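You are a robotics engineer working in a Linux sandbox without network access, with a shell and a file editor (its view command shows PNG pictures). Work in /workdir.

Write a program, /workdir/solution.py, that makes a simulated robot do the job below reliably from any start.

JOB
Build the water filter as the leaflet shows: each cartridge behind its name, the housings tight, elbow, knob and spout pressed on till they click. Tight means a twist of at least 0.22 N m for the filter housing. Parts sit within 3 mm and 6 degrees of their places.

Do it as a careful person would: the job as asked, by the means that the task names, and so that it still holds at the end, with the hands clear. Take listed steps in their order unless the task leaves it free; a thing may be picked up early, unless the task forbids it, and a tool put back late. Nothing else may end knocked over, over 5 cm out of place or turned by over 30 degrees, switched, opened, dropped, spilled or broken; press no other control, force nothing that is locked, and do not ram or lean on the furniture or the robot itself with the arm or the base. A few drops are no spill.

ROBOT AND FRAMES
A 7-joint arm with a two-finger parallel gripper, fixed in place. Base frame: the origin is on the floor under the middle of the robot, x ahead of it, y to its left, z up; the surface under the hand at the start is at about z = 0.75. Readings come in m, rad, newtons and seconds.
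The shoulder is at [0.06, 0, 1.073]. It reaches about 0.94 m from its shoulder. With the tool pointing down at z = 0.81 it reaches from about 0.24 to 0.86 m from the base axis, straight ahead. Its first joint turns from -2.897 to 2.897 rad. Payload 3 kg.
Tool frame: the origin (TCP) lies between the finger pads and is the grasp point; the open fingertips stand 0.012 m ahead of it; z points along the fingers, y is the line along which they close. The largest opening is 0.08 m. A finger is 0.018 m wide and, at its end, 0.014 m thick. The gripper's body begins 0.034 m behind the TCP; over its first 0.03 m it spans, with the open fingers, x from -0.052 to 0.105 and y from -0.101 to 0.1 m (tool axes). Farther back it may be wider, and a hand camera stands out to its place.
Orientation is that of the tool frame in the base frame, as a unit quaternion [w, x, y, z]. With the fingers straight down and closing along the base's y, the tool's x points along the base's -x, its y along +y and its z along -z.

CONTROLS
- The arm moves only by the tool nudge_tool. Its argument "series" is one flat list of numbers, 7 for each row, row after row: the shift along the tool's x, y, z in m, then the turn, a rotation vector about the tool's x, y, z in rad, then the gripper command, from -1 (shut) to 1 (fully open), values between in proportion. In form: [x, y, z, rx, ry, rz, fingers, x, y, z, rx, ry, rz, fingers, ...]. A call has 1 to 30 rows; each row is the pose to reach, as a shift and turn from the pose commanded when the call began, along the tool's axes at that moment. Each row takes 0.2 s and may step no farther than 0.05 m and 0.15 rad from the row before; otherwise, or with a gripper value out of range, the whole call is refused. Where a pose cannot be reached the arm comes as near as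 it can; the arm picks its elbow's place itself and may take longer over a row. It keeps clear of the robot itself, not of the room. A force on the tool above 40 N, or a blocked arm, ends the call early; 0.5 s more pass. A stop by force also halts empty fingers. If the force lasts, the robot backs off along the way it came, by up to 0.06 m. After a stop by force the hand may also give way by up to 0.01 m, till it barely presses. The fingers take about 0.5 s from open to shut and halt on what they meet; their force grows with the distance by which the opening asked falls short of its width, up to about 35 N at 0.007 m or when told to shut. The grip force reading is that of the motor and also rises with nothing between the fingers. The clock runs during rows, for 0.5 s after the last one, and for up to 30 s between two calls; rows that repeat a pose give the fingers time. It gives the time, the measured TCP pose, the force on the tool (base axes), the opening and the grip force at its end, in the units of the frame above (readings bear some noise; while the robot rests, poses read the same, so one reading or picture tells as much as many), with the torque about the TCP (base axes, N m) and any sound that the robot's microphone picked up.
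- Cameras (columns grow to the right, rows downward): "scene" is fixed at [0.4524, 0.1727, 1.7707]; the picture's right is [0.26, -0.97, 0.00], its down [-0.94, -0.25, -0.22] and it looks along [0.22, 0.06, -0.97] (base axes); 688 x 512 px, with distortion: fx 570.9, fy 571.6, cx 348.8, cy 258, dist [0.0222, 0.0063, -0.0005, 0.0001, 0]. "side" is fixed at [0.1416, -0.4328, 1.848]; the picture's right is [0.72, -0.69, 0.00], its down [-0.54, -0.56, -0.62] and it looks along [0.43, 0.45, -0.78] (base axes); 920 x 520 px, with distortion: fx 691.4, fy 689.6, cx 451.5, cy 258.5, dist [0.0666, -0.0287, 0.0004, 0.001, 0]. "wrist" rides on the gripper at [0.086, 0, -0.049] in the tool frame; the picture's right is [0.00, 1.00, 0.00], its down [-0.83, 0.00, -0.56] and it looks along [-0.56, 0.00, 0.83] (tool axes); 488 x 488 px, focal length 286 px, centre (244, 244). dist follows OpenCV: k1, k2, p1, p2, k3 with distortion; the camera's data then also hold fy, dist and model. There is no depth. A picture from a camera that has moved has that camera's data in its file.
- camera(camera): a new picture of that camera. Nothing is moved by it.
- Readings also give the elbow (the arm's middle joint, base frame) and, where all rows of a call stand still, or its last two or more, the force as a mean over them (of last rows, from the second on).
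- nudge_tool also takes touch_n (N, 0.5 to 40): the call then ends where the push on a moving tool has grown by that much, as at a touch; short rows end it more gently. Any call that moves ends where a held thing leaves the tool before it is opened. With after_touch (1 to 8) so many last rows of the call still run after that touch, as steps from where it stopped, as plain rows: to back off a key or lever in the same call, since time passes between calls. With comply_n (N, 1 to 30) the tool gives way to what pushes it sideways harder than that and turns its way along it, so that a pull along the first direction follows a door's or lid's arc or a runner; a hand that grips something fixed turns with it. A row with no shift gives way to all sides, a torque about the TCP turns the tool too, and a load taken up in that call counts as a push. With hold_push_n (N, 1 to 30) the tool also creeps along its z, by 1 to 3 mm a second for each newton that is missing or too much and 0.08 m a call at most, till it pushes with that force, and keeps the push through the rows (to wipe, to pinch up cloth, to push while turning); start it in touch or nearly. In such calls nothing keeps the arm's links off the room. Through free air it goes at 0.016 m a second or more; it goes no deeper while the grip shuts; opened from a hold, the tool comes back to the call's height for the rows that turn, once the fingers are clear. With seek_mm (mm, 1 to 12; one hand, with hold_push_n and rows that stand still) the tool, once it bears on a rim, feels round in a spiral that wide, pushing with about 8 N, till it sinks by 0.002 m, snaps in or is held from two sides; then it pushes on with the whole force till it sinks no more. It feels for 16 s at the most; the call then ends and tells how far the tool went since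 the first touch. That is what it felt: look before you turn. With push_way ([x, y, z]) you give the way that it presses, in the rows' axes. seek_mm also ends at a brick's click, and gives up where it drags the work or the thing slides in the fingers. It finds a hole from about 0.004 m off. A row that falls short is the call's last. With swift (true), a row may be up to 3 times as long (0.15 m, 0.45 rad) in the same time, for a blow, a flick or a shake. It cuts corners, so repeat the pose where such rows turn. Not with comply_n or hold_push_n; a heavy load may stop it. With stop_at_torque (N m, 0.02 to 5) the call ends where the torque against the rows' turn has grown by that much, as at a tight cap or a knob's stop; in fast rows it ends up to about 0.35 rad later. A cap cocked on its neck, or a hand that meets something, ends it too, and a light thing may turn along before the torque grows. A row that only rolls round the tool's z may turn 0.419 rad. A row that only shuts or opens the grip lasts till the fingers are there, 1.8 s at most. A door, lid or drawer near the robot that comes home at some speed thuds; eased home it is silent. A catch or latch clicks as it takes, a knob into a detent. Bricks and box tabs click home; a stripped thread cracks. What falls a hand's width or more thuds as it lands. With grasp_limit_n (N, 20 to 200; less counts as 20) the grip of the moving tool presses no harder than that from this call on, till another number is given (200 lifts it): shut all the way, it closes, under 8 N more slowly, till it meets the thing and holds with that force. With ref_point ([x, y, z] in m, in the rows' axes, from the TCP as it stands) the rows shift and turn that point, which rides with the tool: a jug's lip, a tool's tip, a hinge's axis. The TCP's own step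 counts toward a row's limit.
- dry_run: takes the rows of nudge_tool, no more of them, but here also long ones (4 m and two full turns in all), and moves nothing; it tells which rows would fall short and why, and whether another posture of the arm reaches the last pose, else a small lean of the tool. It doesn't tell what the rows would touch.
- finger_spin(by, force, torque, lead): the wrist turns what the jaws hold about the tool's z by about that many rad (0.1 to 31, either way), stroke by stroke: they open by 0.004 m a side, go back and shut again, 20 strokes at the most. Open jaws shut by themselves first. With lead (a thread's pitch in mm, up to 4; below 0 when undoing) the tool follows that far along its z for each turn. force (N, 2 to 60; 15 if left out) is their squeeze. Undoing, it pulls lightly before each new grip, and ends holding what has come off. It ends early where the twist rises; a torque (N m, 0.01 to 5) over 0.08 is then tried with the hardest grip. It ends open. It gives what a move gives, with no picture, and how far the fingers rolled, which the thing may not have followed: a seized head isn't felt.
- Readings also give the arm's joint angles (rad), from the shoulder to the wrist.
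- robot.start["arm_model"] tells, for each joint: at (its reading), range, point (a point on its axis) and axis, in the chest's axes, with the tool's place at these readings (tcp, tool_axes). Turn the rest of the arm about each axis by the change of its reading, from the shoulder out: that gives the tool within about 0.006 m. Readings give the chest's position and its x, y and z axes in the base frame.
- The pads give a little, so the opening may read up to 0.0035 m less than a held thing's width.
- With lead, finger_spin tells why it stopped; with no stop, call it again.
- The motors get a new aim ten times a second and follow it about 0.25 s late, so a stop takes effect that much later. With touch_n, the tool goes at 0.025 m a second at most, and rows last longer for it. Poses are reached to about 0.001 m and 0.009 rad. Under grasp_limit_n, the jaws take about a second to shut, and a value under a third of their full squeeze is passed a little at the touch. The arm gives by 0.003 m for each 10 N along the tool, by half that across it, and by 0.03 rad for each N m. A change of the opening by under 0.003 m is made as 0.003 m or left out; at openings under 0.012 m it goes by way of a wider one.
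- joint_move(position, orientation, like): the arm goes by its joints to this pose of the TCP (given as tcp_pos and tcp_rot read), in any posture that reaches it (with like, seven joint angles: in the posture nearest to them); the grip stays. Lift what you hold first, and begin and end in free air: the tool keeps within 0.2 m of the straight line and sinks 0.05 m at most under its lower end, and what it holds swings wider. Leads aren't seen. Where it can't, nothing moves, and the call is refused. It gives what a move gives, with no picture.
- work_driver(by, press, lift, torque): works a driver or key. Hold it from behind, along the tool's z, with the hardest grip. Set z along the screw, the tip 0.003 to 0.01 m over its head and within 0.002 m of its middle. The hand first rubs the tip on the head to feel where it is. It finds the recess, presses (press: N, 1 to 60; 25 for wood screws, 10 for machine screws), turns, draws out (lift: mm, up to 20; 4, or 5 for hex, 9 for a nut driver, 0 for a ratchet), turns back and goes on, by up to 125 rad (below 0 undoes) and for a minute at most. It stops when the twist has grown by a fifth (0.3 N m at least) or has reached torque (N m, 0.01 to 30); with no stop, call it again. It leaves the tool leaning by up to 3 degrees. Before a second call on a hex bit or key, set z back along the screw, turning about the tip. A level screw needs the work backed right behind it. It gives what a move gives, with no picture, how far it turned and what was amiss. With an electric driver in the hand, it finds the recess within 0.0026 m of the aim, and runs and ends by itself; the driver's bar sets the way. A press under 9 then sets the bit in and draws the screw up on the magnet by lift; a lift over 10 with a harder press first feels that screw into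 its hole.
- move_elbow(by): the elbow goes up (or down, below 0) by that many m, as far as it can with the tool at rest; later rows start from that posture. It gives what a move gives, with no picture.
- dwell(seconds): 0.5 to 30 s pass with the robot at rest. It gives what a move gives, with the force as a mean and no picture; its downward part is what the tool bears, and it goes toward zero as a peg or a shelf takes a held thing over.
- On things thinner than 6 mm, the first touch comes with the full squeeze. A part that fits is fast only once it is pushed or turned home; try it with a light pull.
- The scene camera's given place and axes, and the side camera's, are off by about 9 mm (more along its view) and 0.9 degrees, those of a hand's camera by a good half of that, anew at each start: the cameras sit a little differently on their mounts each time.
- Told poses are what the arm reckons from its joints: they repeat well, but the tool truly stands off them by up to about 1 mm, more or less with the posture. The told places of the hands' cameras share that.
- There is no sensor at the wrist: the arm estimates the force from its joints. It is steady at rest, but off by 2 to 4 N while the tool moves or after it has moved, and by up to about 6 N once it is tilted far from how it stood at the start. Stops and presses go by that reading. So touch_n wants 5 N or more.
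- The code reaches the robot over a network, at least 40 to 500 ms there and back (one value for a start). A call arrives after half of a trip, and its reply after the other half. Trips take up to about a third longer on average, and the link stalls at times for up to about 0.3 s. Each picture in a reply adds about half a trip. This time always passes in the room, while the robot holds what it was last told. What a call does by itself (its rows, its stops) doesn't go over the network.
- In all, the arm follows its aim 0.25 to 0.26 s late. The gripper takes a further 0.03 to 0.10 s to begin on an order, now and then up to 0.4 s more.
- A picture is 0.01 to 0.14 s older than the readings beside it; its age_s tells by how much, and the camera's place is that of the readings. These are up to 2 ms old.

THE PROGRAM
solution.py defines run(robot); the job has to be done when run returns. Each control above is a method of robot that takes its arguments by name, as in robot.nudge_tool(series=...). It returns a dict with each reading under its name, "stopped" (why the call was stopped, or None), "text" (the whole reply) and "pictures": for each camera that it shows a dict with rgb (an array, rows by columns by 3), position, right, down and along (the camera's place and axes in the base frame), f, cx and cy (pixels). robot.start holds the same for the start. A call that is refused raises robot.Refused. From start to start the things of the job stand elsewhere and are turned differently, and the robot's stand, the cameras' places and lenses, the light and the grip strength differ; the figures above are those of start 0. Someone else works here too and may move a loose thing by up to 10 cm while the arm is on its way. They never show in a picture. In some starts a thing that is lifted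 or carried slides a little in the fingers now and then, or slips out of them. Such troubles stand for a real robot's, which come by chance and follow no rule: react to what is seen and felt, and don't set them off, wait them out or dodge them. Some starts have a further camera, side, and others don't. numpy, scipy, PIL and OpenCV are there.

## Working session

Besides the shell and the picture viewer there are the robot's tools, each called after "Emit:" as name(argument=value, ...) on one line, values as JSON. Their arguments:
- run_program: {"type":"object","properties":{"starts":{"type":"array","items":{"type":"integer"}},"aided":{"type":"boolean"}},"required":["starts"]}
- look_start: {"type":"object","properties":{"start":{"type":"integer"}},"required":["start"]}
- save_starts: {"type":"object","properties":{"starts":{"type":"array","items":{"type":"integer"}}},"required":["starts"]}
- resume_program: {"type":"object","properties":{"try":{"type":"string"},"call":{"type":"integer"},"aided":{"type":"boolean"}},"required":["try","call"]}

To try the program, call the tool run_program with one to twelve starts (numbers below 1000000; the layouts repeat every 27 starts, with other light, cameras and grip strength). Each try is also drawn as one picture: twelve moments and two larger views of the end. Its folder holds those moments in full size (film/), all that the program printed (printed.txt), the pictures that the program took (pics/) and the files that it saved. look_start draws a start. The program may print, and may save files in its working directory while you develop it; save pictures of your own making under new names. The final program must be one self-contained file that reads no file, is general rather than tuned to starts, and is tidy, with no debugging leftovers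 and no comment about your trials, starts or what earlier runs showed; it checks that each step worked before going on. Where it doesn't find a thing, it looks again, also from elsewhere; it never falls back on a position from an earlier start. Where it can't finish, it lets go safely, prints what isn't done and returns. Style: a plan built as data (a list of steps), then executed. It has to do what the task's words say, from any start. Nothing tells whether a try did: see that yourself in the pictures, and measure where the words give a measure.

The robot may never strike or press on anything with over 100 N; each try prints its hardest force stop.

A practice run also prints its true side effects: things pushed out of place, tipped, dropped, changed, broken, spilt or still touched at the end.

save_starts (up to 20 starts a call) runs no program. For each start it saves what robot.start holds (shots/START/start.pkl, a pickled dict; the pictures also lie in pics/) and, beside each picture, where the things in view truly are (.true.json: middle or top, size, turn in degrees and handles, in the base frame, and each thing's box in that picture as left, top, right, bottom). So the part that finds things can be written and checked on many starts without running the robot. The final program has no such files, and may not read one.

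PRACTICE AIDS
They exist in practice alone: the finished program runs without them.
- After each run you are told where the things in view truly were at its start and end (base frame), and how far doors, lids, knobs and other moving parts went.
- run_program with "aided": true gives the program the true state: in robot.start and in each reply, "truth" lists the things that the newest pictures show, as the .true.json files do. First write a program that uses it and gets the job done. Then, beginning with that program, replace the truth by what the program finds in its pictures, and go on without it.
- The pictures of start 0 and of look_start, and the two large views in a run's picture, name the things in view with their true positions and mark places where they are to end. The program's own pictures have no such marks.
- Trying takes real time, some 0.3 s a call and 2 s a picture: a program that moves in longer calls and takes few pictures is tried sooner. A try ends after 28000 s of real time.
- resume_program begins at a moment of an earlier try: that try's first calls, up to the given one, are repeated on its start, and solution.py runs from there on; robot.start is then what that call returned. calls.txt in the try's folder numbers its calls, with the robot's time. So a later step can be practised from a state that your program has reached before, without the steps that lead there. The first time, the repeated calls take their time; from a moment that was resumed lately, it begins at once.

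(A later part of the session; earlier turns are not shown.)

```bash
cd /workdir; sed -n 250,293p src/b_parts.py; sed -n 1,14p src/c_arm.py; cat src/d_view.py
```

```text
    Shape([upright(0, 18.5, 14.7, "blue"), upright(18.5, 20, 14.7, "blue", "", top_radius=13),
           mark(0, 4.2)]),
    likely=0.45, rests=(np.eye(4), lying(14.6), pose_of(20 * MM * Z, np.pi * Y)),
    slants=(40, 65, 115, 140), round=True, squat=True, spacing=3 * MM,
    grips=grips_at((0, 0, 10), Y, 29.3, range(-150, 151, 10), clearance=8, backs=(4.5, 7, 9)))

ELBOW = Kind(
    Shape([upright(0, 1.8, 4.3, "", "a", top_radius=6), upright(1.8, 14, 6, "white", "s"),
           upright(14, 40, 9.5, "white"), Cone((0, -6, 32), (0, -26, 32), 8, 8, "white", "bs"),
           Cone((0, -26, 32), (0, -30, 32), 7, 7, "blue", "bs")]),
    rests=(np.eye(4), lying(9.5), lying(9.5, -1), pose_of(40 * MM * Z, np.pi * Y)),
    slants=(-135, -55, 55, 135),
    grips=both_ways((0, 0, 30), X, 19, LEANS, clearance=8, backs=(0, 3))
    + both_ways((0, -10.2, 32), Y, 39.5, STEEP_LEANS, cost=1.0, clearance=7, backs=(5, 8, 11))
    + both_ways((0, -10.2, 29), Y, 39.5, (-150, -135, 135, 150), cost=1.0, clearance=7,
                backs=(6, 9, 12))
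    + while_lying(9.5, [((36, -10.2), Y, 39.5), ((20, 0), X, 40), ((20, 5), X, 40),
                        ((32, -23), X, 16)], cost=1.0)
    + while_lying(9.5, [((20, 0), X, 40)], 2.0, (-30, 30)),
    likely=0.38, spacing=3 * MM, play=(2 * MM, 4 * DEG), faults=TWISTED, stemmed=True, squat=True)

SPOUT_RISE = [(0, -30 + 30 * np.cos(a), 135 + 30 * np.sin(a)) for a in spread(0, np.pi / 2, 0.3)]
SPOUT_FALL = [(0, -42 - 19 * np.sin(a), 146 + 19 * np.cos(a)) for a in spread(0, np.pi / 2, 0.4)]
TUBE = 4.75
SPOUT = Kind(
    Shape([upright(0, 1.8, 4.3, "", "a", top_radius=6), upright(1.8, 14, 6, "chrome", "s"),
           upright(14, 40, 12.8, "grey"), upright(40, 135, TUBE, "chrome", "s"),
           *pipe(SPOUT_RISE[:-1], TUBE, "chrome"),
           *pipe(SPOUT_RISE[-2:] + SPOUT_FALL[:2], TUBE, "grey"),
           *pipe(SPOUT_FALL[1:], TUBE, "chrome"),
           Cone(SPOUT_FALL[-1], (0, -61, 127), TUBE, TUBE, "chrome", "bs")]),
    rests=(pose_of(2 * MM * Z, 2.8 * DEG * X),
           *(pose_of(height * MM * Z, side * slope * DEG * Y)
             for height, slope in ((15.4, 93.6), (13, 90)) for side in (1, -1))),
    slants=(-108, -76, 76, 108),
    grips=grips_at((0, -2, 144), X, 10, (0,), clearance=9)
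    + grips_at((0, -2, 144), -X, 10, (0,), cost=5.0, clearance=9)
    + both_ways((0, 0, 116), Y, 10, (-65, -55, -45, 45, 55, 65), 2.0, clearance=7,
                backs=(7, 9, 10.5))
    + both_ways((0, 0, 102), Y, 10, (-65, -60, 60, 65), 2.0, clearance=7, backs=(7, 9, 10.5))
    + while_lying(13, [((29, 0), Y, 26)], 1.0, (-20, 0, 20), (-22, -13, 0, 13, 22))
    + while_lying(5, [((95, 0), Y, 10)], 3.0, (-20, 20), (-13, 13))
    + while_lying(5, [((along, 0), Y, 10) for along in (65, 95, 120)], 2.0, (-20, 0, 20)),
    likely=0.33, play=(3 * MM, 3 * DEG), faults=TWISTED, stemmed=True)


# ---------------------------------------------------------------------------------------------
# Room to move: the hand's outline and a height map of the table
# ---------------------------------------------------------------------------------------------

FINGER = np.vstack([box_points((-9, 9), (0, 14), (0, 12), 4),
                    box_points((-9, 9), (0, 18), (-12, 0), 6),
                    box_points((-10, 10), (0, 27), (-34, -16), 7)])
FINGERS = np.vstack([FINGER, FINGER * [1, -1, 1]])
FINGER_SIDE = np.repeat([1.0, -1.0], len(FINGER))
HAND = np.vstack([box_points((-21, 21), (-102, 102), (-44, -34), 10),
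                  box_points((-32, 32), (-104, 104), (-100, -50), 11),
                  box_points((-52, -25), (-18, 18), (-90, -39), 9),


# ---------------------------------------------------------------------------------------------
# Pictures, and what a shape should look like in them
# ---------------------------------------------------------------------------------------------

class Body(NamedTuple):
    """A shape at a pose."""
    shape: Shape
    pose: np.ndarray


def skins(bodies):
    return np.vstack([np.empty((0, 3))] + [placed(pose, shape.skin) for shape, pose in bodies])


class Mount:
    """What is known of a camera's errors: its offset from the told pose, and the room's light."""

    def __init__(self):
        self.offset = np.eye(4)
        self.cast = np.zeros(2)

    def balance(self, views):
        """Takes the colour cast from the green boards."""
        hues = np.vstack([view.hues()[view.colours["green"] > 0.5] for view in views])
        if len(hues) > 500:
            self.cast = np.median(hues, 0) - [0, 0.19]
        for view in views:
            del view.colours


def soft(value, threshold, width):
    return 0.5 + 0.5 * np.tanh((value - threshold) / width)


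class View:
    """One picture with its camera, its colours and its edges."""

    def __init__(self, picture, mount, fingers=()):
        self.mount = mount
        self.told = pose_of(picture["position"], Rotation.from_matrix(
            np.c_[picture["right"], picture["down"], picture["along"]]).as_rotvec())
        self.focal = picture["f"]
        self.centre = np.array([picture["cx"], picture["cy"]]) - 0.5
        self.rgb = np.asarray(picture["rgb"], np.uint8)
        level = np.log(self.blurred(0.7) + 20)
        grey = level.mean(2, keepdims=True)
        self.tone = grey + 2 * (level - grey)
        self.fingers = fingers
        self.masked_for, self.mask = None, None

    def blurred(self, width):
        return cv2.GaussianBlur(np.float32(self.rgb), (0, 0), width)

    @property
    def open(self):
        """The part of the picture that the fingers and the border leave free."""
        if self.masked_for is not self.mount.offset:
            self.masked_for, self.mask = self.mount.offset, np.zeros(self.rgb.shape[:2], np.uint8)
            self.mask[3:-3, 3:-3] = 1
            for finger in self.fingers:
                outline = cv2.convexHull(self.project(finger).astype(np.int32))
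                cv2.fillConvexPoly(self.mask, outline, 0)
                cv2.polylines(self.mask, [outline], True, 0, 7)
        return self.mask

    def hues(self):
        """Red over blue, and green over both, as logarithms."""
        red, green, blue = cv2.split(np.log(self.blurred(1.0) + 5))
        return np.dstack([red - blue, green - (red + blue) / 2])

    def speckles(self):
        """How surely each pixel lies among speckles that stand out from the picture's grain."""
        level = np.log(self.blurred(0.7).mean(2) + 10)
        detail = cv2.GaussianBlur(abs(level - cv2.medianBlur(level, 5)), (0, 0), 1)
        detail = np.float32(cv2.medianBlur(np.uint8(np.minimum(1000 * detail, 255)), 7))
        return soft(detail, 11 + 1.3 * np.median(detail), 5)

    def nearby(self, values, weights, reach):
        """The weighted mean of values about each pixel."""
        weights = np.float32(weights * self.open + 1e-4)
        sums = cv2.resize(np.dstack([values * weights, weights]), None, fx=0.125, fy=0.125,
                          interpolation=cv2.INTER_AREA)
        sums = (cv2.GaussianBlur(sums, (0, 0), reach / 8)
                + 0.02 * cv2.GaussianBlur(sums, (0, 0), reach / 2))
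        return cv2.resize(sums[..., 0] / sums[..., 1], self.open.shape[::-1])

    @cached_property
    def colours(self):
        """For each named colour, how well each pixel agrees with it."""
        hues, smooth = self.hues(), self.blurred(1.0)
        warmth, greenness = cv2.split(hues - np.float32(self.mount.cast))
        glare = soft(smooth[..., 0], 243, 4)
        blue = soft(-warmth, 0.28, 0.12)
        green = soft(greenness, 0.12, 0.04) * soft(-warmth, -0.3, 0.1) * (1 - blue) * (1 - glare)
        wood = soft(warmth, 0.32, 0.03) * soft(-warmth, -0.6, 0.05) * soft(greenness, 0.02, 0.02)
        excess = warmth - 0.41 * wood / (wood + green + 1e-6)
        shade = np.maximum(self.nearby(excess, wood + green, 24), -0.04)
        warm = np.maximum(soft(warmth - shade, 0.21, 0.06), glare * soft(hues[..., 0], 0.06, 0.03))
        red = soft(warmth, 0.19, 0.06) * soft(-greenness, 0.08, 0.05)
        orange = soft(warmth, 0.7, 0.2) * (1 - red) * soft(-greenness, -0.22, 0.05)
        tan = warm * (1 - red) * (1 - green)
        wood = tan * (1 - soft(warmth - shade, 0.66, 0.1))
        grit = tan * (0.3 + 0.7 * self.speckles())
        grey = (1 - blue) * (1 - warm) * (1 - green) * (1 - red)
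        brightness = np.log(smooth.mean(2) + 5)
        pale = soft(brightness - self.nearby(brightness, green + wood, 16), 0.27, 0.15)
        backdrop = np.log(cv2.medianBlur(np.uint8(smooth), 41) + np.float32(5))
        contrast = abs(np.log(smooth + 5) - backdrop).max(2)
        striking = soft(contrast, 0.2, 0.08) * (1 - blue) * (1 - red)
        colours = {"blue": blue, "green": green, "red": red, "orange": orange, "grit": grit,
                   "wood": wood, "grey": grey, "white": grey * (0.4 + 0.6 * pale),
                   "black": grey * (1 - 0.9 * pale), "chrome": np.maximum(0.7 * grey, striking)}
        return {name: np.float16(colour) for name, colour in colours.items()}

    @cached_property
    def grain(self):
        """The edges as complex numbers: their strength, and twice their direction."""
        rise = cv2.Sobel(self.tone, -1, 1, 0) / 8 + 1j * cv2.Sobel(self.tone, -1, 0, 1) / 8
        grain = -(rise ** 2).sum(2) / ((abs(rise) ** 2).sum(2) + 0.06 ** 2)
        return ndimage.gaussian_filter(grain, 0.7).astype(np.complex64)

    @property
    def camera(self):
        return self.told @ self.mount.offset

    @property
    def eye(self):
        return self.camera[:3, 3]

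    def project(self, points):
        camera = self.camera
        local = (points - camera[:3, 3]) @ camera[:3, :3]
        return self.centre + self.focal * local[..., :2] / np.maximum(local[..., 2:], 1e-3)

    def onto_level(self, pixels, height):
        rays = np.c_[(pixels - self.centre) / self.focal, np.ones(len(pixels))]
        rays = rays @ self.camera[:3, :3].T
        return self.eye + rays * (height - self.eye[2]) / np.minimum(rays[:, 2:], -1e-3)

    def index(self, pixels):
        """Where pixels lie in a flattened picture; those outside it go to its closed border."""
        rows, columns = self.rgb.shape[:2]
        return (np.clip(pixels[..., 1] + 0.5, 0, rows - 1).astype(np.int32) * columns
                + np.clip(pixels[..., 0] + 0.5, 0, columns - 1).astype(np.int32))

    def cover(self, points):
        """Which pixels are taken up by surfaces, given as dense points."""
        covered = np.zeros(self.rgb.shape[:2], np.uint8)
        covered.ravel()[self.index(self.project(points))] = 1
        return cv2.morphologyEx(covered, cv2.MORPH_CLOSE, np.ones((5, 5), np.uint8))

    def shows(self, points):
        return self.open.ravel()[self.index(self.project(points))] > 0

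    def takes_in(self, body):
        """Whether some of the body shows from near enough to be of use."""
        points = placed(body.pose, some(body.shape.skin, 30))
        return (self.shows(points) & (length(points - self.eye) < 0.56)).any()

    def directions(self, points, tangents):
        """Pixels of points, and the picture's unit vectors along their tangents."""
        pixels = self.project(points)
        return pixels, unit(self.project(points + 1e-4 * tangents) - pixels)


def contour(body, eye):
    """Points and tangents of a body's rims and of its sides as seen from the eye."""
    shape = body.shape
    centres, axes, radii = shape.sides[:, :3], shape.sides[:, 3:6], shape.sides[:, 6:]
    toward = placed(np.linalg.inv(body.pose), eye[None]) - centres
    toward -= (toward * axes).sum(1, keepdims=True) * axes
    near = np.minimum(radii / (length(toward)[:, None] + 1e-9), 1)
    toward = unit(toward)
    aside = np.cross(axes, toward) * np.sqrt(1 - near ** 2)
    points = np.vstack([shape.rims[:, :3], centres + radii * (near * toward + aside),
                        centres + radii * (near * toward - aside)])
    tangents = np.vstack([shape.rims[:, 3:], axes, axes])
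    return placed(body.pose, points), tangents @ body.pose[:3, :3].T


def hidden(points, eye, bodies):
    """Which points lie behind or inside the bodies."""
    covered = np.zeros(len(points), bool)
    sight = eye - points
    for shape, pose in bodies:
        middle = placed(pose, shape.middle[None])
        near = length(np.cross(middle - points, unit(sight))) < shape.size
        near &= ~covered
        if not near.any():
            continue
        start, way = (points[near] - pose[:3, 3]) @ pose[:3, :3], sight[near] @ pose[:3, :3] + 1e-9
        ends, axes, spans, radii = (shape.solids[:, :3], shape.solids[:, 3:6],
                                    shape.solids[:, 6], shape.solids[:, 7] - 0.3 * MM)
        along, climb = start @ axes.T - (ends * axes).sum(1), way @ axes.T + 1e-12
        a = (way ** 2).sum(1)[:, None] - climb ** 2 + 1e-12
        b = (start * way).sum(1)[:, None] - way @ ends.T - along * climb
        c = ((start[:, None] - ends) ** 2).sum(2) - along ** 2 - radii ** 2
        root = np.sqrt(np.maximum(b * b - a * c, 0))
        low, high = (0.1 * MM - along) / climb, (spans - 0.1 * MM - along) / climb
        enter = np.maximum((-b - root) / a, np.minimum(low, high))
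        leave = np.minimum((-b + root) / a, np.maximum(low, high))
        hit = (np.minimum(leave, 1) > np.maximum(enter, 0)).any(1)
        if shape.slab is not None:
            corner = shape.slab - 0.035 * shape.slab[2]
            low, high = (corner * [-1, -1, 0] - start) / way, (corner - start) / way
            hit |= np.maximum(low, high).min(1) > np.maximum(np.minimum(low, high).max(1), 0)
        covered[near] = hit
    return covered


# ---------------------------------------------------------------------------------------------
# Fitting shapes to edges
# ---------------------------------------------------------------------------------------------

class Guess:
    """A body, and how far it may shift and turn along a pivot's axes."""

    def __init__(self, body, pivot, doubt):
        self.start, self.pivot, self.doubt = body, pivot, np.array(doubt, float)
        self.change = np.zeros(6)
        self.support = 0.0

    @property
    def pose(self):
        change = pose_of(self.change[:3], self.change[3:])
        return self.pivot @ change @ between(self.pivot, self.start.pose)

    @property
    def body(self):
        return Body(self.start.shape, self.pose)


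def edges_across(view, pixels, along, steps):
    """How surely there is an edge at each step across each contour point."""
    across = along[:, ::-1] * [-1, 1]
    line = pixels[:, None] + steps[:, None] * across[:, None]

    def tone(aside):
        return cv2.remap(view.tone, np.float32(line + aside[:, None]), None, cv2.INTER_LINEAR,
                         borderMode=cv2.BORDER_REPLICATE)

    rise = sum(tone(k * along + 0.6 * across) - tone(k * along - 0.6 * across)
               for k in (-1.2, 0, 1.2))
    strength = length(rise) / 3
    peak = np.zeros_like(strength)
    peak[:, 1:-1] = (strength[:, 1:-1] >= strength[:, :-2]) & (strength[:, 1:-1] > strength[:, 2:])
    return peak * strength ** 2 / (strength ** 2 + 0.08 ** 2)


def fit(views, guesses, others=(), blur=4.0, mount=None):
    """Moves the guesses, and the camera's mount if given, until their contours lie on edges."""
    doubts = [guess.doubt for guess in guesses] + [[6 * MM] * 3 + [0.7 * DEG] * 3] * bool(mount)
    stiffness = np.concatenate(doubts) ** -2.0
    for blur in [b for b in (8, 6, 4, 3, 2, 1.5, 1, 0.8, 0.8) if b <= blur]:
        steps = np.arange(-3 * blur - 1, 3 * blur + 1.01, 0.25)
        moving = [guess.body for guess in guesses]
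        slopes, edges, owners = [], [], []
        for view in views:
            for number, (guess, body) in enumerate(zip(guesses, moving)):
                if not view.takes_in(body):
                    continue
                points, tangents = contour(body, view.eye)
                keep = view.shows(points)
                keep[keep] = ~hidden(points[keep], view.eye, [*others, *moving])
                if not keep.any():
                    continue
                points, camera = points[keep], view.camera
                pixels, along = view.directions(points, tangents[keep])
                local, across = (points - view.eye) @ camera[:3, :3], along[:, ::-1] * [-1, 1]
                pull = np.c_[across, -(across * local[:, :2]).sum(1) / local[:, 2]]
                pull *= view.focal / local[:, 2:]
                own = pull @ camera[:3, :3].T @ guess.pivot[:3, :3]
                lever = (points - guess.pivot[:3, 3]) @ guess.pivot[:3, :3] - guess.change[:3]
                slope = np.zeros((len(points), len(stiffness)))
                slope[:, 6 * number:6 * number + 6] = np.c_[own, np.cross(lever, own)]
                if mount:
                    slope[:, -6:] = -np.c_[pull, np.cross(local, pull)]
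                slopes.append(slope)
                edges.append(edges_across(view, pixels, along, steps))
                owners.append(np.full(len(points), number))
        if not slopes:
            return
        slopes, edges, owners = map(np.concatenate, (slopes, edges, owners))
        state = np.concatenate([guess.change for guess in guesses] + (
            [mount.offset[:3, 3], turn_of(mount.offset)] if mount else []))
        step = np.zeros(len(state))
        for _ in range(10):
            weights = edges * np.exp(-0.5 * ((steps - (slopes @ step)[:, None]) / blur) ** 2)
            total = weights.sum(1)
            trust = total / (total + 0.15)
            weighted = slopes.T * trust / (2 * blur ** 2)
            certainty = weighted @ slopes + np.diag(stiffness)
            step = np.linalg.solve(certainty, weighted @ (weights @ steps / (total + 1e-9))
                                   - stiffness * state)
        state += step
        for number, guess in enumerate(guesses):
            guess.change, mine = state[6 * number:6 * number + 6], owners == number
            guess.support = float(np.minimum(total[mine], 1).mean()) if mine.any() else 0.0
        if mount:
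            mount.offset = pose_of(state[-6:-3], state[-3:])


def support(views, body, others=()):
    """How well a body's edges are borne out just where it is."""
    guess = Guess(body, body.pose, [1e-6] * 6)
    fit(views, [guess], others, blur=0.8)
    return guess.support


def colouring(views, body, others):
    """How well a body's colours are borne out where nothing hides it."""
    coat, names, scores = placed(body.pose, body.shape.coat), body.shape.coat_colour, [0.0]
    for view in views:
        before = coat + 2 * MM * unit(view.eye - coat)
        plain = view.shows(coat) & ~hidden(before, view.eye, [body, *others])
        pixels = view.index(view.project(coat[plain]))
        scores += [view.colours[name].flat[pixel] for name, pixel in zip(names[plain], pixels)]
    return np.mean(scores)
```

```bash
cd /workdir; cat src/e_search.py; ps aux | grep t64
```

```text
# ---------------------------------------------------------------------------------------------
# Searching pictures for a thing
# ---------------------------------------------------------------------------------------------

def peaks(scores, places, apart, count):
    """Indices of the highest scores whose places lie apart."""
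    chosen, left = [], np.argsort(-scores)
    while len(left) and len(chosen) < count:
        chosen.append(left[0])
        left = left[length(places[left] - places[left[0]]) > apart]
    return chosen


class Evidence:
    """What a view says for or against a thing, leaving out what known things explain."""

    def __init__(self, view, known, plate=np.empty((0, 3))):
        self.view = view
        self.free = np.float32(view.open * (1 - view.cover(known))).ravel()
        self.on_plate = view.cover(plate).ravel()
        self.grain = self.free * view.grain.ravel()
        self.maps = {}

    def colour(self, name):
        """Agreement with a colour, or with "ground", for each pixel."""
        if name not in self.maps:
            ground = {"green": 1, "wood": 1, "grey": self.on_plate}
            parts = ground if name == "ground" else {name: 1}
            colour = sum(np.float32(self.view.colours[part]).ravel() * weight
                         for part, weight in parts.items())
            doubtful = self.on_plate * np.float32(name in ("grey", "white", "black", "chrome"))
            self.maps[name] = self.free * colour * (1 - 0.45 * doubtful)
        return self.maps[name]

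    def pixels_of(self, name):
        rows, columns = np.nonzero(self.colour(name).reshape(self.view.open.shape) > 0.5)
        return np.c_[columns, rows]

    def tally(self, points, names, offsets=np.zeros((1, 3))):
        """For coloured points at each offset: their agreement, and how many of them show."""
        view, camera = self.view, self.view.camera
        local = (np.float32(offsets @ camera[:3, :3])[:, None]
                 + np.float32((points - camera[:3, 3]) @ camera[:3, :3]))
        where = view.index(np.float32(view.centre)
                           + view.focal * local[..., :2] / np.maximum(local[..., 2:], 1e-3))
        agreement = sum((self.colour(name)[where[:, names == name]].sum(1) for name in set(names)),
                        np.zeros(len(offsets)))
        return agreement, self.free[where].sum(1), np.full(len(offsets), len(points))

    def close_tally(self, body):
        """Tallies of a body's colours, of the ground around it and of its edges."""
        view, eye, (shape, pose) = self.view, self.view.eye, body
        coat, names = placed(pose, some(shape.coat, 300)), some(shape.coat_colour, 300)
        facing = ~hidden(coat + 2 * MM * unit(eye - coat), eye, [body])
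        points, tangents = contour(body, eye)
        visible = ~hidden(points, eye, [body])
        points, tangents = points[visible], tangents[visible]
        aside = (3 * MM + 0.03 * shape.size) * unit(np.cross(tangents, eye - points))
        around = np.vstack([points + aside, points - aside])
        around = around[~hidden(around + 0.2 * unit(around - eye), eye, [body])]
        pixels, along = view.directions(points, tangents)
        edge = view.index(pixels)
        agreement = (self.grain[edge] * (along @ [1, -1j]) ** 2).real.sum()
        return (self.tally(coat[facing], names[facing]),
                self.tally(around, np.full(len(around), shape.ground)),
                ([agreement], [self.free[edge].sum()], [len(edge)]))


def share(tallies):
    """The agreement over several views; a thing that hardly shows in any gets little."""
    agreement, seen, tried = np.swapaxes(tallies, 0, 1)
    return agreement.sum(0) / np.maximum(seen.sum(0), 0.6 * tried.mean(0) + 1e-6)


def likeness(evidence, body):
    """How much the pictures look like the body, from about 0 to 1."""
    tallies = [each.close_tally(body) for each in evidence if each.view.takes_in(body)]
    if not tallies:
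        return 0.0
    colour, ground, edges = (share(part)[0] for part in zip(*tallies))
    return 0.5 * colour * (0.2 + 0.8 * ground) + 0.5 * edges * (0.3 + 0.7 * colour)


def glance(evidence, inside, names, around, ground, places):
    """A quick score at each place: the colours of some points, and ground at others."""
    colour = share([each.tally(inside, names, places) for each in evidence])
    return colour * (0.1 + share([each.tally(around, np.full(len(around), ground), places)
                                  for each in evidence]))


def stances(evidence, kind, rest, grounds, overlap):
    """Promising poses of a thing in one of its rests.

    A ground is a height and a test of places. `overlap` tells how much a pose is inside things."""
    shape, coat = kind.shape, placed(rest, kind.shape.coat)
    shiny = shape.coat_colour == "chrome"
    top = np.argmax(coat[:, 2] - 0.01 * length(coat - coat.mean(0)) - shiny)
    rest, anchor = shifted(rest, coat[top] * [-1, -1, 0]), coat[top] * Z
    places = [np.empty((0, 3))]
    for height, spans in grounds:
        seen = np.vstack([each.view.onto_level(each.pixels_of(shape.coat_colour[top]),
                                               height + anchor[2]) for each in evidence])
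        cells = np.unique(np.round(seen[:, :2] / kind.spacing) @ [1, 1j]) * kind.spacing
        seen = np.c_[cells.real, cells.imag, np.full(len(cells), height)]
        places.append(seen[spans(seen)])
    places = np.vstack(places)
    around = some(Relief(placed(rest, shape.skin), -1).fringe(2 + (shape.size > 0.1)), 24)
    inside, names = placed(rest, some(shape.coat, 24)), some(shape.coat_colour, 24)
    peak, peak_names = anchor + 0.5 * kind.spacing * circle(Z, 3), shape.coat_colour[[top] * 3]
    yaws, weights = [0.0], 0.2 + share([each.tally(peak, peak_names, places) for each in evidence])
    if not kind.spins_freely(rest):
        yaws = spread(0, 2 * np.pi, min(2 * kind.spacing / shape.size, 20 * DEG))[1:]
        halo = anchor + np.percentile(length(around[:, :2]), 25) * circle(Z, 12)
        scores = glance(evidence, peak, peak_names, halo, shape.ground, places)
        places, weights = places[np.argsort(-scores)[:800]], 1.0
    scores, poses = [], []
    for yaw in yaws:
        turn = turned(Z, yaw)
        score = weights * glance(evidence, placed(turn, inside), names, placed(turn, around),
                                 shape.ground, places)
        for best in peaks(score, places, 1.9 * kind.spacing, 3 + 20 // len(yaws)):
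            pose = shifted(turn @ rest, places[best])
            if overlap(pose) < 0.45:
                scores.append(score[best])
                poses.append(pose)
    return distinct(kind, np.array(scores), poses, 0.12, 20)


def distinct(kind, scores, poses, apart, count):
    """The best poses that differ from each other by some share of the thing's size."""
    shape = kind.shape
    ends = shape.middle + shape.size * np.array([Z, -Z, Y * (not kind.round)])
    marks = [placed(pose, ends).ravel() for pose in poses]
    return [poses[k] for k in peaks(scores, np.array(marks), apart * shape.size, count)]


def candidates(evidence, kind, rests, grounds, overlap, count):
    """The likeliest poses of a kind of thing."""
    poses = [pose for rest in rests for pose in stances(evidence, kind, rest, grounds, overlap)]
    scores = np.array([likeness(evidence, Body(kind.shape, pose)) for pose in poses])
    return distinct(kind, scores, poses, 0.3, count)
agent    26844  0.0  0.0   4320  2648 ?        S    04:26   0:00 grep t64
```

```bash
cd /workdir; cat src/f_bench.py
```

```text
# ---------------------------------------------------------------------------------------------
# The table as the robot knows it
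# ---------------------------------------------------------------------------------------------

@dataclass(eq=False)
class Thing:
    """`pose` is where it was last seen, and `found` whether it is believed to be there still.

    A thing that has gone `astray` may lean or lie on others."""
    name: str
    kind: Kind
    pose: np.ndarray = None
    found: bool = False
    astray: bool = False

    @property
    def body(self):
        return Body(self.kind.shape, self.pose)

    @property
    def middle(self):
        return placed(self.pose, self.kind.shape.middle[None])[0]

    @property
    def outline(self):
        return placed(self.pose, self.kind.shape.outline)

    def spans(self, places, margin=0.0):
        """Which places lie over its slab."""
        local = placed(np.linalg.inv(self.pose), places)
        return (abs(local[:, :2]) < self.kind.shape.slab[:2] + margin).all(1)

    def guess(self, slack=8 * MM):
        """That it rests about where it was last seen."""
        rise, tilt = (6 * MM, 10 * DEG) if self.astray else self.kind.play
        turn = 1e-4 if self.kind.spins_freely(self.pose) else slack / self.kind.shape.size
        return Guess(self.body, pose_of(self.middle), [slack, slack, rise, tilt, tilt, turn])


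CAMERA = np.array([0.086, 0, -0.049])
SIGHT = unit(np.array([-0.36, 0, 0.93]))


def sightings():
    """Tool poses at the origin that look down on a place from all sides, at several slants."""
    downs = [-Z] + [np.sin(slant) * heading(side) - np.cos(slant) * Z
                    for slant in (18 * DEG, 34 * DEG) for side in np.arange(0, 360, 45) * DEG]
    tools = []
    for upright_tool in SPINS[::2] @ DOWNWARD:
        sight = upright_tool[:3, :3] @ SIGHT
        tools += [turned(unit(np.cross(sight, down)), np.arccos(min(sight @ down, 1)))
                  @ upright_tool for down in downs]
    return np.array(tools)


SIGHTINGS = sightings()


class Bench:
    """Looks at the table and keeps track of everything on it."""

    def __init__(self, robot, parts):
        self.robot, self.arm, self.mount = robot, Arm(robot), Mount()
        self.base, self.loose = Thing("base", BASE), list(parts)
        self.boards = [Thing("board", BOARD), Thing("board", BOARD)]
        self.tray, self.holders = None, []
        self.due, self.seat = None, None
        self.held, self.grip, self.tried = None, None, []
        self.heaps, self.clear = np.empty((2, 0, 3))
        self.fence = np.array([[1, 0, -2.0]])

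    # What is known ---------------------------------------------------------------------------

    def things(self, *without):
        return [thing for thing in (self.base, *self.loose, *self.boards)
                if thing.found and thing not in without]

    @property
    def in_hand(self):
        """The pose of what the hand holds, in the tool's frame."""
        return np.linalg.inv(self.grip.tool)

    def bodies(self, *without):
        if self.held:
            self.held.pose = self.arm.pose @ self.in_hand
        return [thing.body for thing in self.things(*without)]

    def load(self):
        """The outline of what the hand holds, in the tool's frame."""
        return placed(self.in_hand, self.held.kind.shape.outline) if self.held else np.empty((0, 3))

    def relief(self, *without, heaps=True, wary=True, pins=False):
        """The height map. A wary one is high everywhere while anything is unaccounted for."""
        points = [skins(self.bodies(self.held, *without)), [[0.5, 0, TABLE]], *[self.heaps] * heaps]
        if pins:
            points.append(placed(self.base.pose, PINS.skin))
        complete = all(thing.found for thing in (self.base, *self.loose))
        return Relief(np.vstack(points), TABLE + 0.19 if wary and not complete else TABLE)

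    def indoors(self, outlines, margin=0.04):
        """Which outlines stay over the table as far as it was seen; beyond may be walls."""
        return (outlines[..., :2] @ self.fence[:, :2].T + self.fence[:, 2]).max((-1, -2)) < -margin

    def join_to_base(self, thing, seat):
        self.loose.remove(thing)
        self.base.kind = replace(self.base.kind,
                                 shape=self.base.kind.shape.joined(thing.kind.shape, seat))

    # Looking ---------------------------------------------------------------------------------

    def go(self, tool):
        self.arm.travel(tool, self.relief(), self.load())

    def snap(self):
        fingers = finger_points(self.arm.pose[None], self.arm.width)[0]
        picture = self.robot.camera(camera="wrist")["pictures"]["wrist"]
        return View(picture, self.mount, np.split(fingers, 2))

    def look_at(self, points, distance, earlier=(), subject=None, roll=None):
        """A view of the points from a free and easy place, and from a new side if possible.

        `roll` asks for a spin of the hand, from the one that has the camera toward the robot."""
        linkage, target = self.arm.linkage, (points.min(0) + points.max(0)) / 2
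        tools = np.tile(SIGHTINGS, (3, 1, 1))
        distances = distance + np.repeat([0, 0.06, 0.14], len(SIGHTINGS))
        sights = tools[:, :3, :3] @ SIGHT
        eyes = target - distances[:, None] * sights
        tools[:, :3, 3] = eyes - tools[:, :3, :3] @ CAMERA
        joints, margins, forearms = linkage.solve(tools)
        outlines = np.concatenate([placed(tools, np.vstack([HAND[::3], self.load()])), forearms,
                                   finger_points(tools, self.arm.width)[:, ::3]], 1)
        leans, spins = lean_and_spin(tools)
        costs = (20 * (distances - distance) + 2 * length(leans) ** 2
                 + 0.3 * abs(joints[:, 6] - self.arm.reading["joint angles"][6])
                 + 60 * np.maximum(linkage.stretch(tools) - Linkage.EASY_REACH, 0)
                 + 100 * (margins < 0.15) + 1000 * (self.relief().gap(outlines) < 20 * MM)
                 + 1000 * ~self.indoors(outlines[:, ::5]))
        if roll is not None:
            costs += 2 * wrapped(spins - linkage.azimuth(target) - roll) ** 2
        for view in earlier:
            costs += 5 * np.exp(-(length(unit(target - view.eye) - sights) / 0.45) ** 2)
        others, best = self.bodies(subject, self.held), np.argsort(costs)[:60]
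        costs = costs[best] + [12 * hidden(some(points, 60), eyes[k], others).mean() for k in best]
        if costs.min() >= 1000:
            raise Mishap("there is no room to look from")
        self.go(self.arm.within_reach(tools[best[np.argmin(costs)]]))
        return self.snap()

    def look_at_thing(self, thing, earlier=(), roll=None):
        distance = 0.25 + 0.35 * thing.kind.shape.size
        return self.look_at(thing.outline, distance, earlier, thing, roll)

    def evidence(self, views, thing, on_base=False):
        """What the views say about one thing, given all the others."""
        if thing in self.boards:
            known = skins(board.body for board in self.boards if board.found and board is not thing)
            return [Evidence(view, known) for view in views]
        if not on_base or self.base not in self.things(thing):
            return [Evidence(view, skins(self.bodies(thing, *self.boards))) for view in views]
        base, flat = skins([self.base.body]), self.base.kind.shape.skin[:, 2] == PLATE_TOP * MM
        known = np.vstack([skins(self.bodies(thing, self.base, *self.boards)), base[~flat]])
        return [Evidence(view, known, base[flat]) for view in views]

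    def evidence_at(self, views, thing):
        """What the views say about a thing about the place where it is believed to be."""
        on_base = self.base.found and self.base.spans(thing.middle[None], 0.02)[0]
        return self.evidence(views, thing, on_base)

    def likeness(self, thing, views):
        return likeness(self.evidence_at(views, thing), thing.body)

    def overlap(self, thing):
        """A measure of how much of a part would lie inside other things at a pose."""
        shape, relief = thing.kind.shape, self.relief(thing, heaps=False, wary=False)
        return lambda pose: relief.buried(placed(pose, shape.outline)) if shape.slab is None else 0

    def merit(self, thing, guess, evidence, lenience=1.0):
        """How good a fit of the thing is; zero if it cannot be the thing."""
        shape, score = thing.kind.shape, likeness(evidence, guess.body)
        if score < lenience * thing.kind.likely:
            return 0.0
        if shape.slab is None and (guess.support < lenience * 0.42
                                   or self.overlap(thing)(guess.pose) > 0.3):
            return 0.0
        middle = replace(thing, pose=guess.pose).middle
        if any(other.kind is thing.kind and length(other.middle - middle) < 6 * MM
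               for other in self.things(thing)):
            return 0.0
        return score + 0.5 * guess.support

    def refine(self, thing, views, slack=8 * MM, blur=4.0):
        """Fits a thing to the views."""
        guess = thing.guess(slack)
        fit(views, [guess], self.bodies(thing), blur)
        self.rest(thing, guess.pose)
        return guess

    def rest(self, thing, pose):
        """Gives a thing a pose, raised by as much as a part would stick in the table or a board."""
        points = placed(pose, thing.kind.shape.skin)
        floor = np.full(len(points), TABLE)
        for board in self.things(self.base, *self.loose):
            floor[board.spans(points, -4 * MM)] = TABLE + board.kind.shape.slab[2]
        sunk = np.clip((floor - points[:, 2]).max(), 0, 4 * MM)
        thing.pose = shifted(pose, sunk * Z) if thing in self.loose else pose

    def support(self, thing, views):
        return support(views, thing.body, self.bodies(thing))

    # Finding things --------------------------------------------------------------------------

    def grounds(self, thing, on_base, allowed):
        """The heights at which a thing may rest, each with a test of the places that it spans."""
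        slabs = [slab for slab in ([self.base] if on_base else self.boards)
                 if slab.found and thing.kind.shape.slab is None]

        def on_table(places):
            return allowed(places) & ~np.any([slab.spans(places, -0.03) for slab in slabs], 0)

        return [(TABLE, on_table)] * (not on_base) + [
            (TABLE + slab.kind.shape.slab[2],
             lambda places, slab=slab: allowed(places) & slab.spans(places, 0.03))
            for slab in slabs]

    def search(self, thing, views, near=None, within=0.2, leaning=False):
        """The pose at which the views show a thing best, if they show it, and its merit."""
        def allowed(places):
            inside = abs(self.arm.linkage.radius(places) - 0.6) < 0.37
            return inside if near is None else inside & (length((places - near)[:, :2]) < within)

        kind, others, overlap = thing.kind, self.bodies(thing), self.overlap(thing)
        rests, best, most = kind.leaning_rests if leaning else kind.rests, None, 0.0
        for on_base in (False, True):
            grounds = self.grounds(thing, on_base, allowed)
            if grounds and best is None:
                evidence = self.evidence(views, thing, on_base)
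                for pose in candidates(evidence, kind, rests, grounds, overlap, 5):
                    guess = replace(thing, pose=pose).guess(3 * kind.spacing)
                    fit(views, [guess], others, blur=kind.spacing / (0.75 * MM))
                    merit = self.merit(thing, guess, evidence)
                    if merit > most:
                        best, most = guess.pose, merit
        return best, most

    def spot(self, thing, views, near=None, leaning=False):
        """Takes a thing's pose from the views, and tells whether they show it."""
        pose, _ = self.search(thing, views, near, leaning=leaning)
        thing.found = pose is not None
        if thing.found:
            thing.pose = pose
        return thing.found

    def is_seated(self, thing, views, least_support=0.47, within=np.inf):
        """Whether the views show the part that is due on its seat; if so, it gets that pose.

        The seat counts only `within` some distance of the part's last place."""
        if thing is not self.due or not self.base.found:
            return False
        seat, others = self.base.pose @ self.seat, self.bodies(thing)
        if length((thing.pose - seat)[:2, 3]) > within:
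            return False
        doubt = [1.5 * MM, 1.5 * MM, thing.kind.rise, 1.5 * DEG, 1.5 * DEG, 4 * DEG]
        guesses = [Guess(Body(thing.kind.shape, pose), pose, doubt)
                   for pose in seat @ np.array([np.eye(4), *thing.kind.faults])]
        for guess in guesses:
            fit(views, [guess], others)
        best = max(guesses, key=lambda guess: guess.support + 0.01 * (guess is guesses[0]))
        if best.support < least_support or colouring(views, best.body, others) < 0.3:
            return False
        thing.pose, thing.found = best.pose, True
        return True

    def find(self, thing):
        """Looks for a thing about its last place, and then all over the table."""
        thing.found, thing.astray, views = False, thing in self.loose, []
        if thing.pose is not None:
            near = np.r_[thing.middle[:2], TABLE + 0.02]
            for _ in range(4):
                views.append(self.look_at(near + 0.08 * circle(Z, 20), 0.34, views))
                if len(views) > 1 and self.spot(thing, views, near):
                    return views
            if self.is_seated(thing, views) or self.spot(thing, views, near, leaning=True):
                return views
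        for depth in (0.0, -0.2, 0.12):
            views += self.sweep(depth, 0.3)
            if self.spot(thing, views):
                return views
        raise Mishap(f"the {thing.name} is nowhere to be seen")

    def find_missing(self):
        for thing in (self.base, *self.loose):
            if not thing.found:
                self.find(thing)

    def locate(self, thing):
        """Makes sure of a thing and its neighbours with a fresh look; returns the views."""
        for _ in range(4):
            self.find_missing()
            views = [self.look_at_thing(thing)]
            if thing.astray or not thing.kind.round:
                views.append(self.look_at_thing(thing, views))
            if not self.has_stayed(thing, views):
                views = self.find(thing)[-2:]
                views.append(self.look_at_thing(thing, views))
                thing.found = self.has_stayed(thing, views)
            self.review(views[-1], thing)
            if all(each.found for each in (self.base, *self.loose)):
                return views
        raise Mishap(f"the {thing.name} could not be made out")

    def has_stayed(self, thing, views):
        """Whether the views show a thing about where it was. Its pose is brought up to date."""
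        if self.is_seated(thing, views, within=10 * MM):
            return True
        before, guess = thing.middle, self.refine(thing, views, 4 * MM)
        merit = self.merit(thing, guess, self.evidence_at(views, thing), lenience=0.85)
        rival, rival_merit = self.search(thing, views, before, 0.15)
        if rival_merit > merit + 0.04:
            self.rest(thing, rival)
        return max(merit, rival_merit) > 0 and length(thing.middle - before) < 0.02

    def share_in_sight(self, thing, view):
        points = thing.outline
        return (view.shows(points) & ~hidden(points, view.eye, self.bodies(thing))).mean()

    def review(self, view, *without):
        """Notices which things in plain sight are no longer where they were."""
        for thing in self.things(self.held, *self.boards, *without):
            if self.share_in_sight(thing, view) > 0.6 and length(thing.middle - view.eye) < 0.45:
                if self.likeness(thing, [view]) < 0.75 * thing.kind.likely:
                    thing.found = False

    # Getting to know the table ---------------------------------------------------------------

    def work_area(self):
        """Places on the table where the fixed camera sees the green of the boards."""
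        for camera in ("scene", "side"):
            if camera in self.robot.start["pictures"]:
                view = View(self.robot.start["pictures"][camera], Mount())
                red, green, blue = cv2.split(np.log(view.blurred(2) + 8))
                mask = ndimage.binary_opening(green - np.maximum(red, blue) > 0.05, iterations=3)
                places = view.onto_level(np.argwhere(mask)[:, ::-1], TABLE)
                places = places[self.arm.linkage.radius(places) < 1.0]
                if len(places) > 300:
                    return places
        return np.array([0.6 * heading(angle) + TABLE * Z for angle in spread(-0.9, 0.9, 0.1)])

    def sweep(self, depth=0.0, wider=0.0):
        """Views along a line across the work area, `depth` beyond its middle."""
        linkage, places = self.arm.linkage, self.work_area()
        low, high = np.percentile(linkage.azimuth(places), [3, 97])
        ahead, foot = (low + high) / 2, np.r_[linkage.shoulder[:2], TABLE]
        depth += np.percentile((places - foot) @ heading(ahead), [3, 97]).mean() + 0.04
        views = []
        for azimuth in spread(low + 0.12 - wider, high - 0.12 + wider, 0.17 / depth):
            radius = min(depth / np.cos(min(abs(azimuth - ahead), 1.0)), 0.85)
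            target = foot + radius * heading(azimuth)
            tool = turned(Z, (ahead + azimuth) / 2) @ turned(Y, 0.25) @ DOWNWARD
            focus = CAMERA + 0.4 * unit(SIGHT - 0.22 * X)
            tool = self.arm.within_reach(shifted(tool, target - tool[:3, :3] @ focus))
            if self.indoors(placed(tool, HAND)):
                self.go(tool)
                views.append(self.snap())
        return views

    def map_table(self, views):
        """Notes where the table ends, where it is clear, and heaps for what else lies on it."""
        axis, known = np.arange(-1.2, 1.2, 0.01), skins(self.bodies(*self.boards))
        cells = lattice(axis, axis, [TABLE])
        seen, ground = np.zeros((2, len(cells)))
        for view in views:
            close = length(cells - view.eye) < 0.62
            evidence, where = Evidence(view, known), view.index(view.project(cells[close]))
            seen[close] += evidence.free[where]
            ground[close] += evidence.colour("ground")[where]
        bare, covered = (np.reshape(mask, (len(axis), -1)) for mask in (
            ground > 0.35 * seen, (seen > 0) & (ground <= 0.35 * seen)))
        areas = ndimage.label(ndimage.binary_opening(bare, iterations=2))[0].ravel()
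        sizes = np.bincount(areas)
        table = cells[(areas > 0) & (sizes[areas] > 0.2 * sizes[1:].max(initial=0))]
        self.fence = ConvexHull(np.vstack([table, 0.35 * circle(Z, 12)])[:, :2]).equations
        covered = ndimage.binary_opening(covered, iterations=1)
        inward = 0.01 * ndimage.distance_transform_edt(~bare).ravel()
        heaps = (cells + np.minimum(1.5 * inward, 0.27)[:, None] * Z)[
            covered.ravel() & (self.arm.linkage.radius(cells) > 0.45)
            & self.indoors(cells[:, None], -0.01)]
        self.heaps = (heaps[:, None] + lattice((-4, 0, 4), (-4, 0, 4), [0]) * MM).reshape(-1, 3)
        self.clear = cells[ndimage.binary_erosion(bare, iterations=6).ravel()]

    def calibrate(self):
        """Learns the camera's offset by fitting the base to views from all round."""
        for _ in range(3):
            views = []
            for roll in (1.5, 0, -1.5, -2.7):
                views.append(self.look_at_thing(self.base, views, roll))
            if self.spot(self.base, views[-2:]):
                guess = self.base.guess(15 * MM)
                fit(views, [guess], blur=8, mount=self.mount)
                self.base.pose = guess.pose
                if min(self.support(self.base, [view]) for view in views) > 0.3:
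                    return views
                self.mount.offset = np.eye(4)
            else:
                self.find(self.base)
        raise Mishap("the base could not be made out from close by")

    def note_holders(self):
        """The housings' board has two holders along the side that the housings leave free."""
        housings = [thing.middle for thing in self.things() if thing.kind is HOUSING]
        boards = [board for board in self.boards
                  if housings and board.found and board.spans(np.array(housings)).sum() > 1]
        if boards:
            self.tray = tray = boards[0]
            row, robot = placed(np.linalg.inv(tray.pose),
                                [np.median(housings, 0), self.arm.linkage.shoulder])
            self.holders = [pose_of(np.multiply(at, [-np.sign(robot[0]), -np.sign(row[1]), 1]) * MM)
                            for at in HOLDERS]
            for holder in self.holders:
                tray.kind = replace(tray.kind, shape=tray.kind.shape.joined(HOLDER, holder))

    def survey(self):
        """Finds the base, the boards and the parts."""
        wide = self.sweep()
        self.mount.balance(wide)
        self.map_table(wide)
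        if not self.spot(self.base, wide):
            wide = self.find(self.base)
        around, close = self.calibrate(), []
        for board in self.boards:
            if self.spot(board, wide + around):
                for roll in (-1.5, 1.5):
                    close.append(
                        self.look_at(board.outline + 0.03 * Z, 0.33, close[-1:], board, roll))
        for thing in sorted(self.loose, key=lambda part: -part.kind.shape.size * part.kind.round):
            self.spot(thing, close + wide)
        self.note_holders()
        things = self.things()
        guesses = [thing.guess() for thing in things]
        fit(around + close, guesses, blur=2, mount=self.mount)
        for thing, guess in zip(things, guesses):
            thing.pose = guess.pose
        self.map_table(wide + around + close)
        for thing in self.loose:
            if thing.kind.stemmed:
                self.locate(thing)
        return True
```

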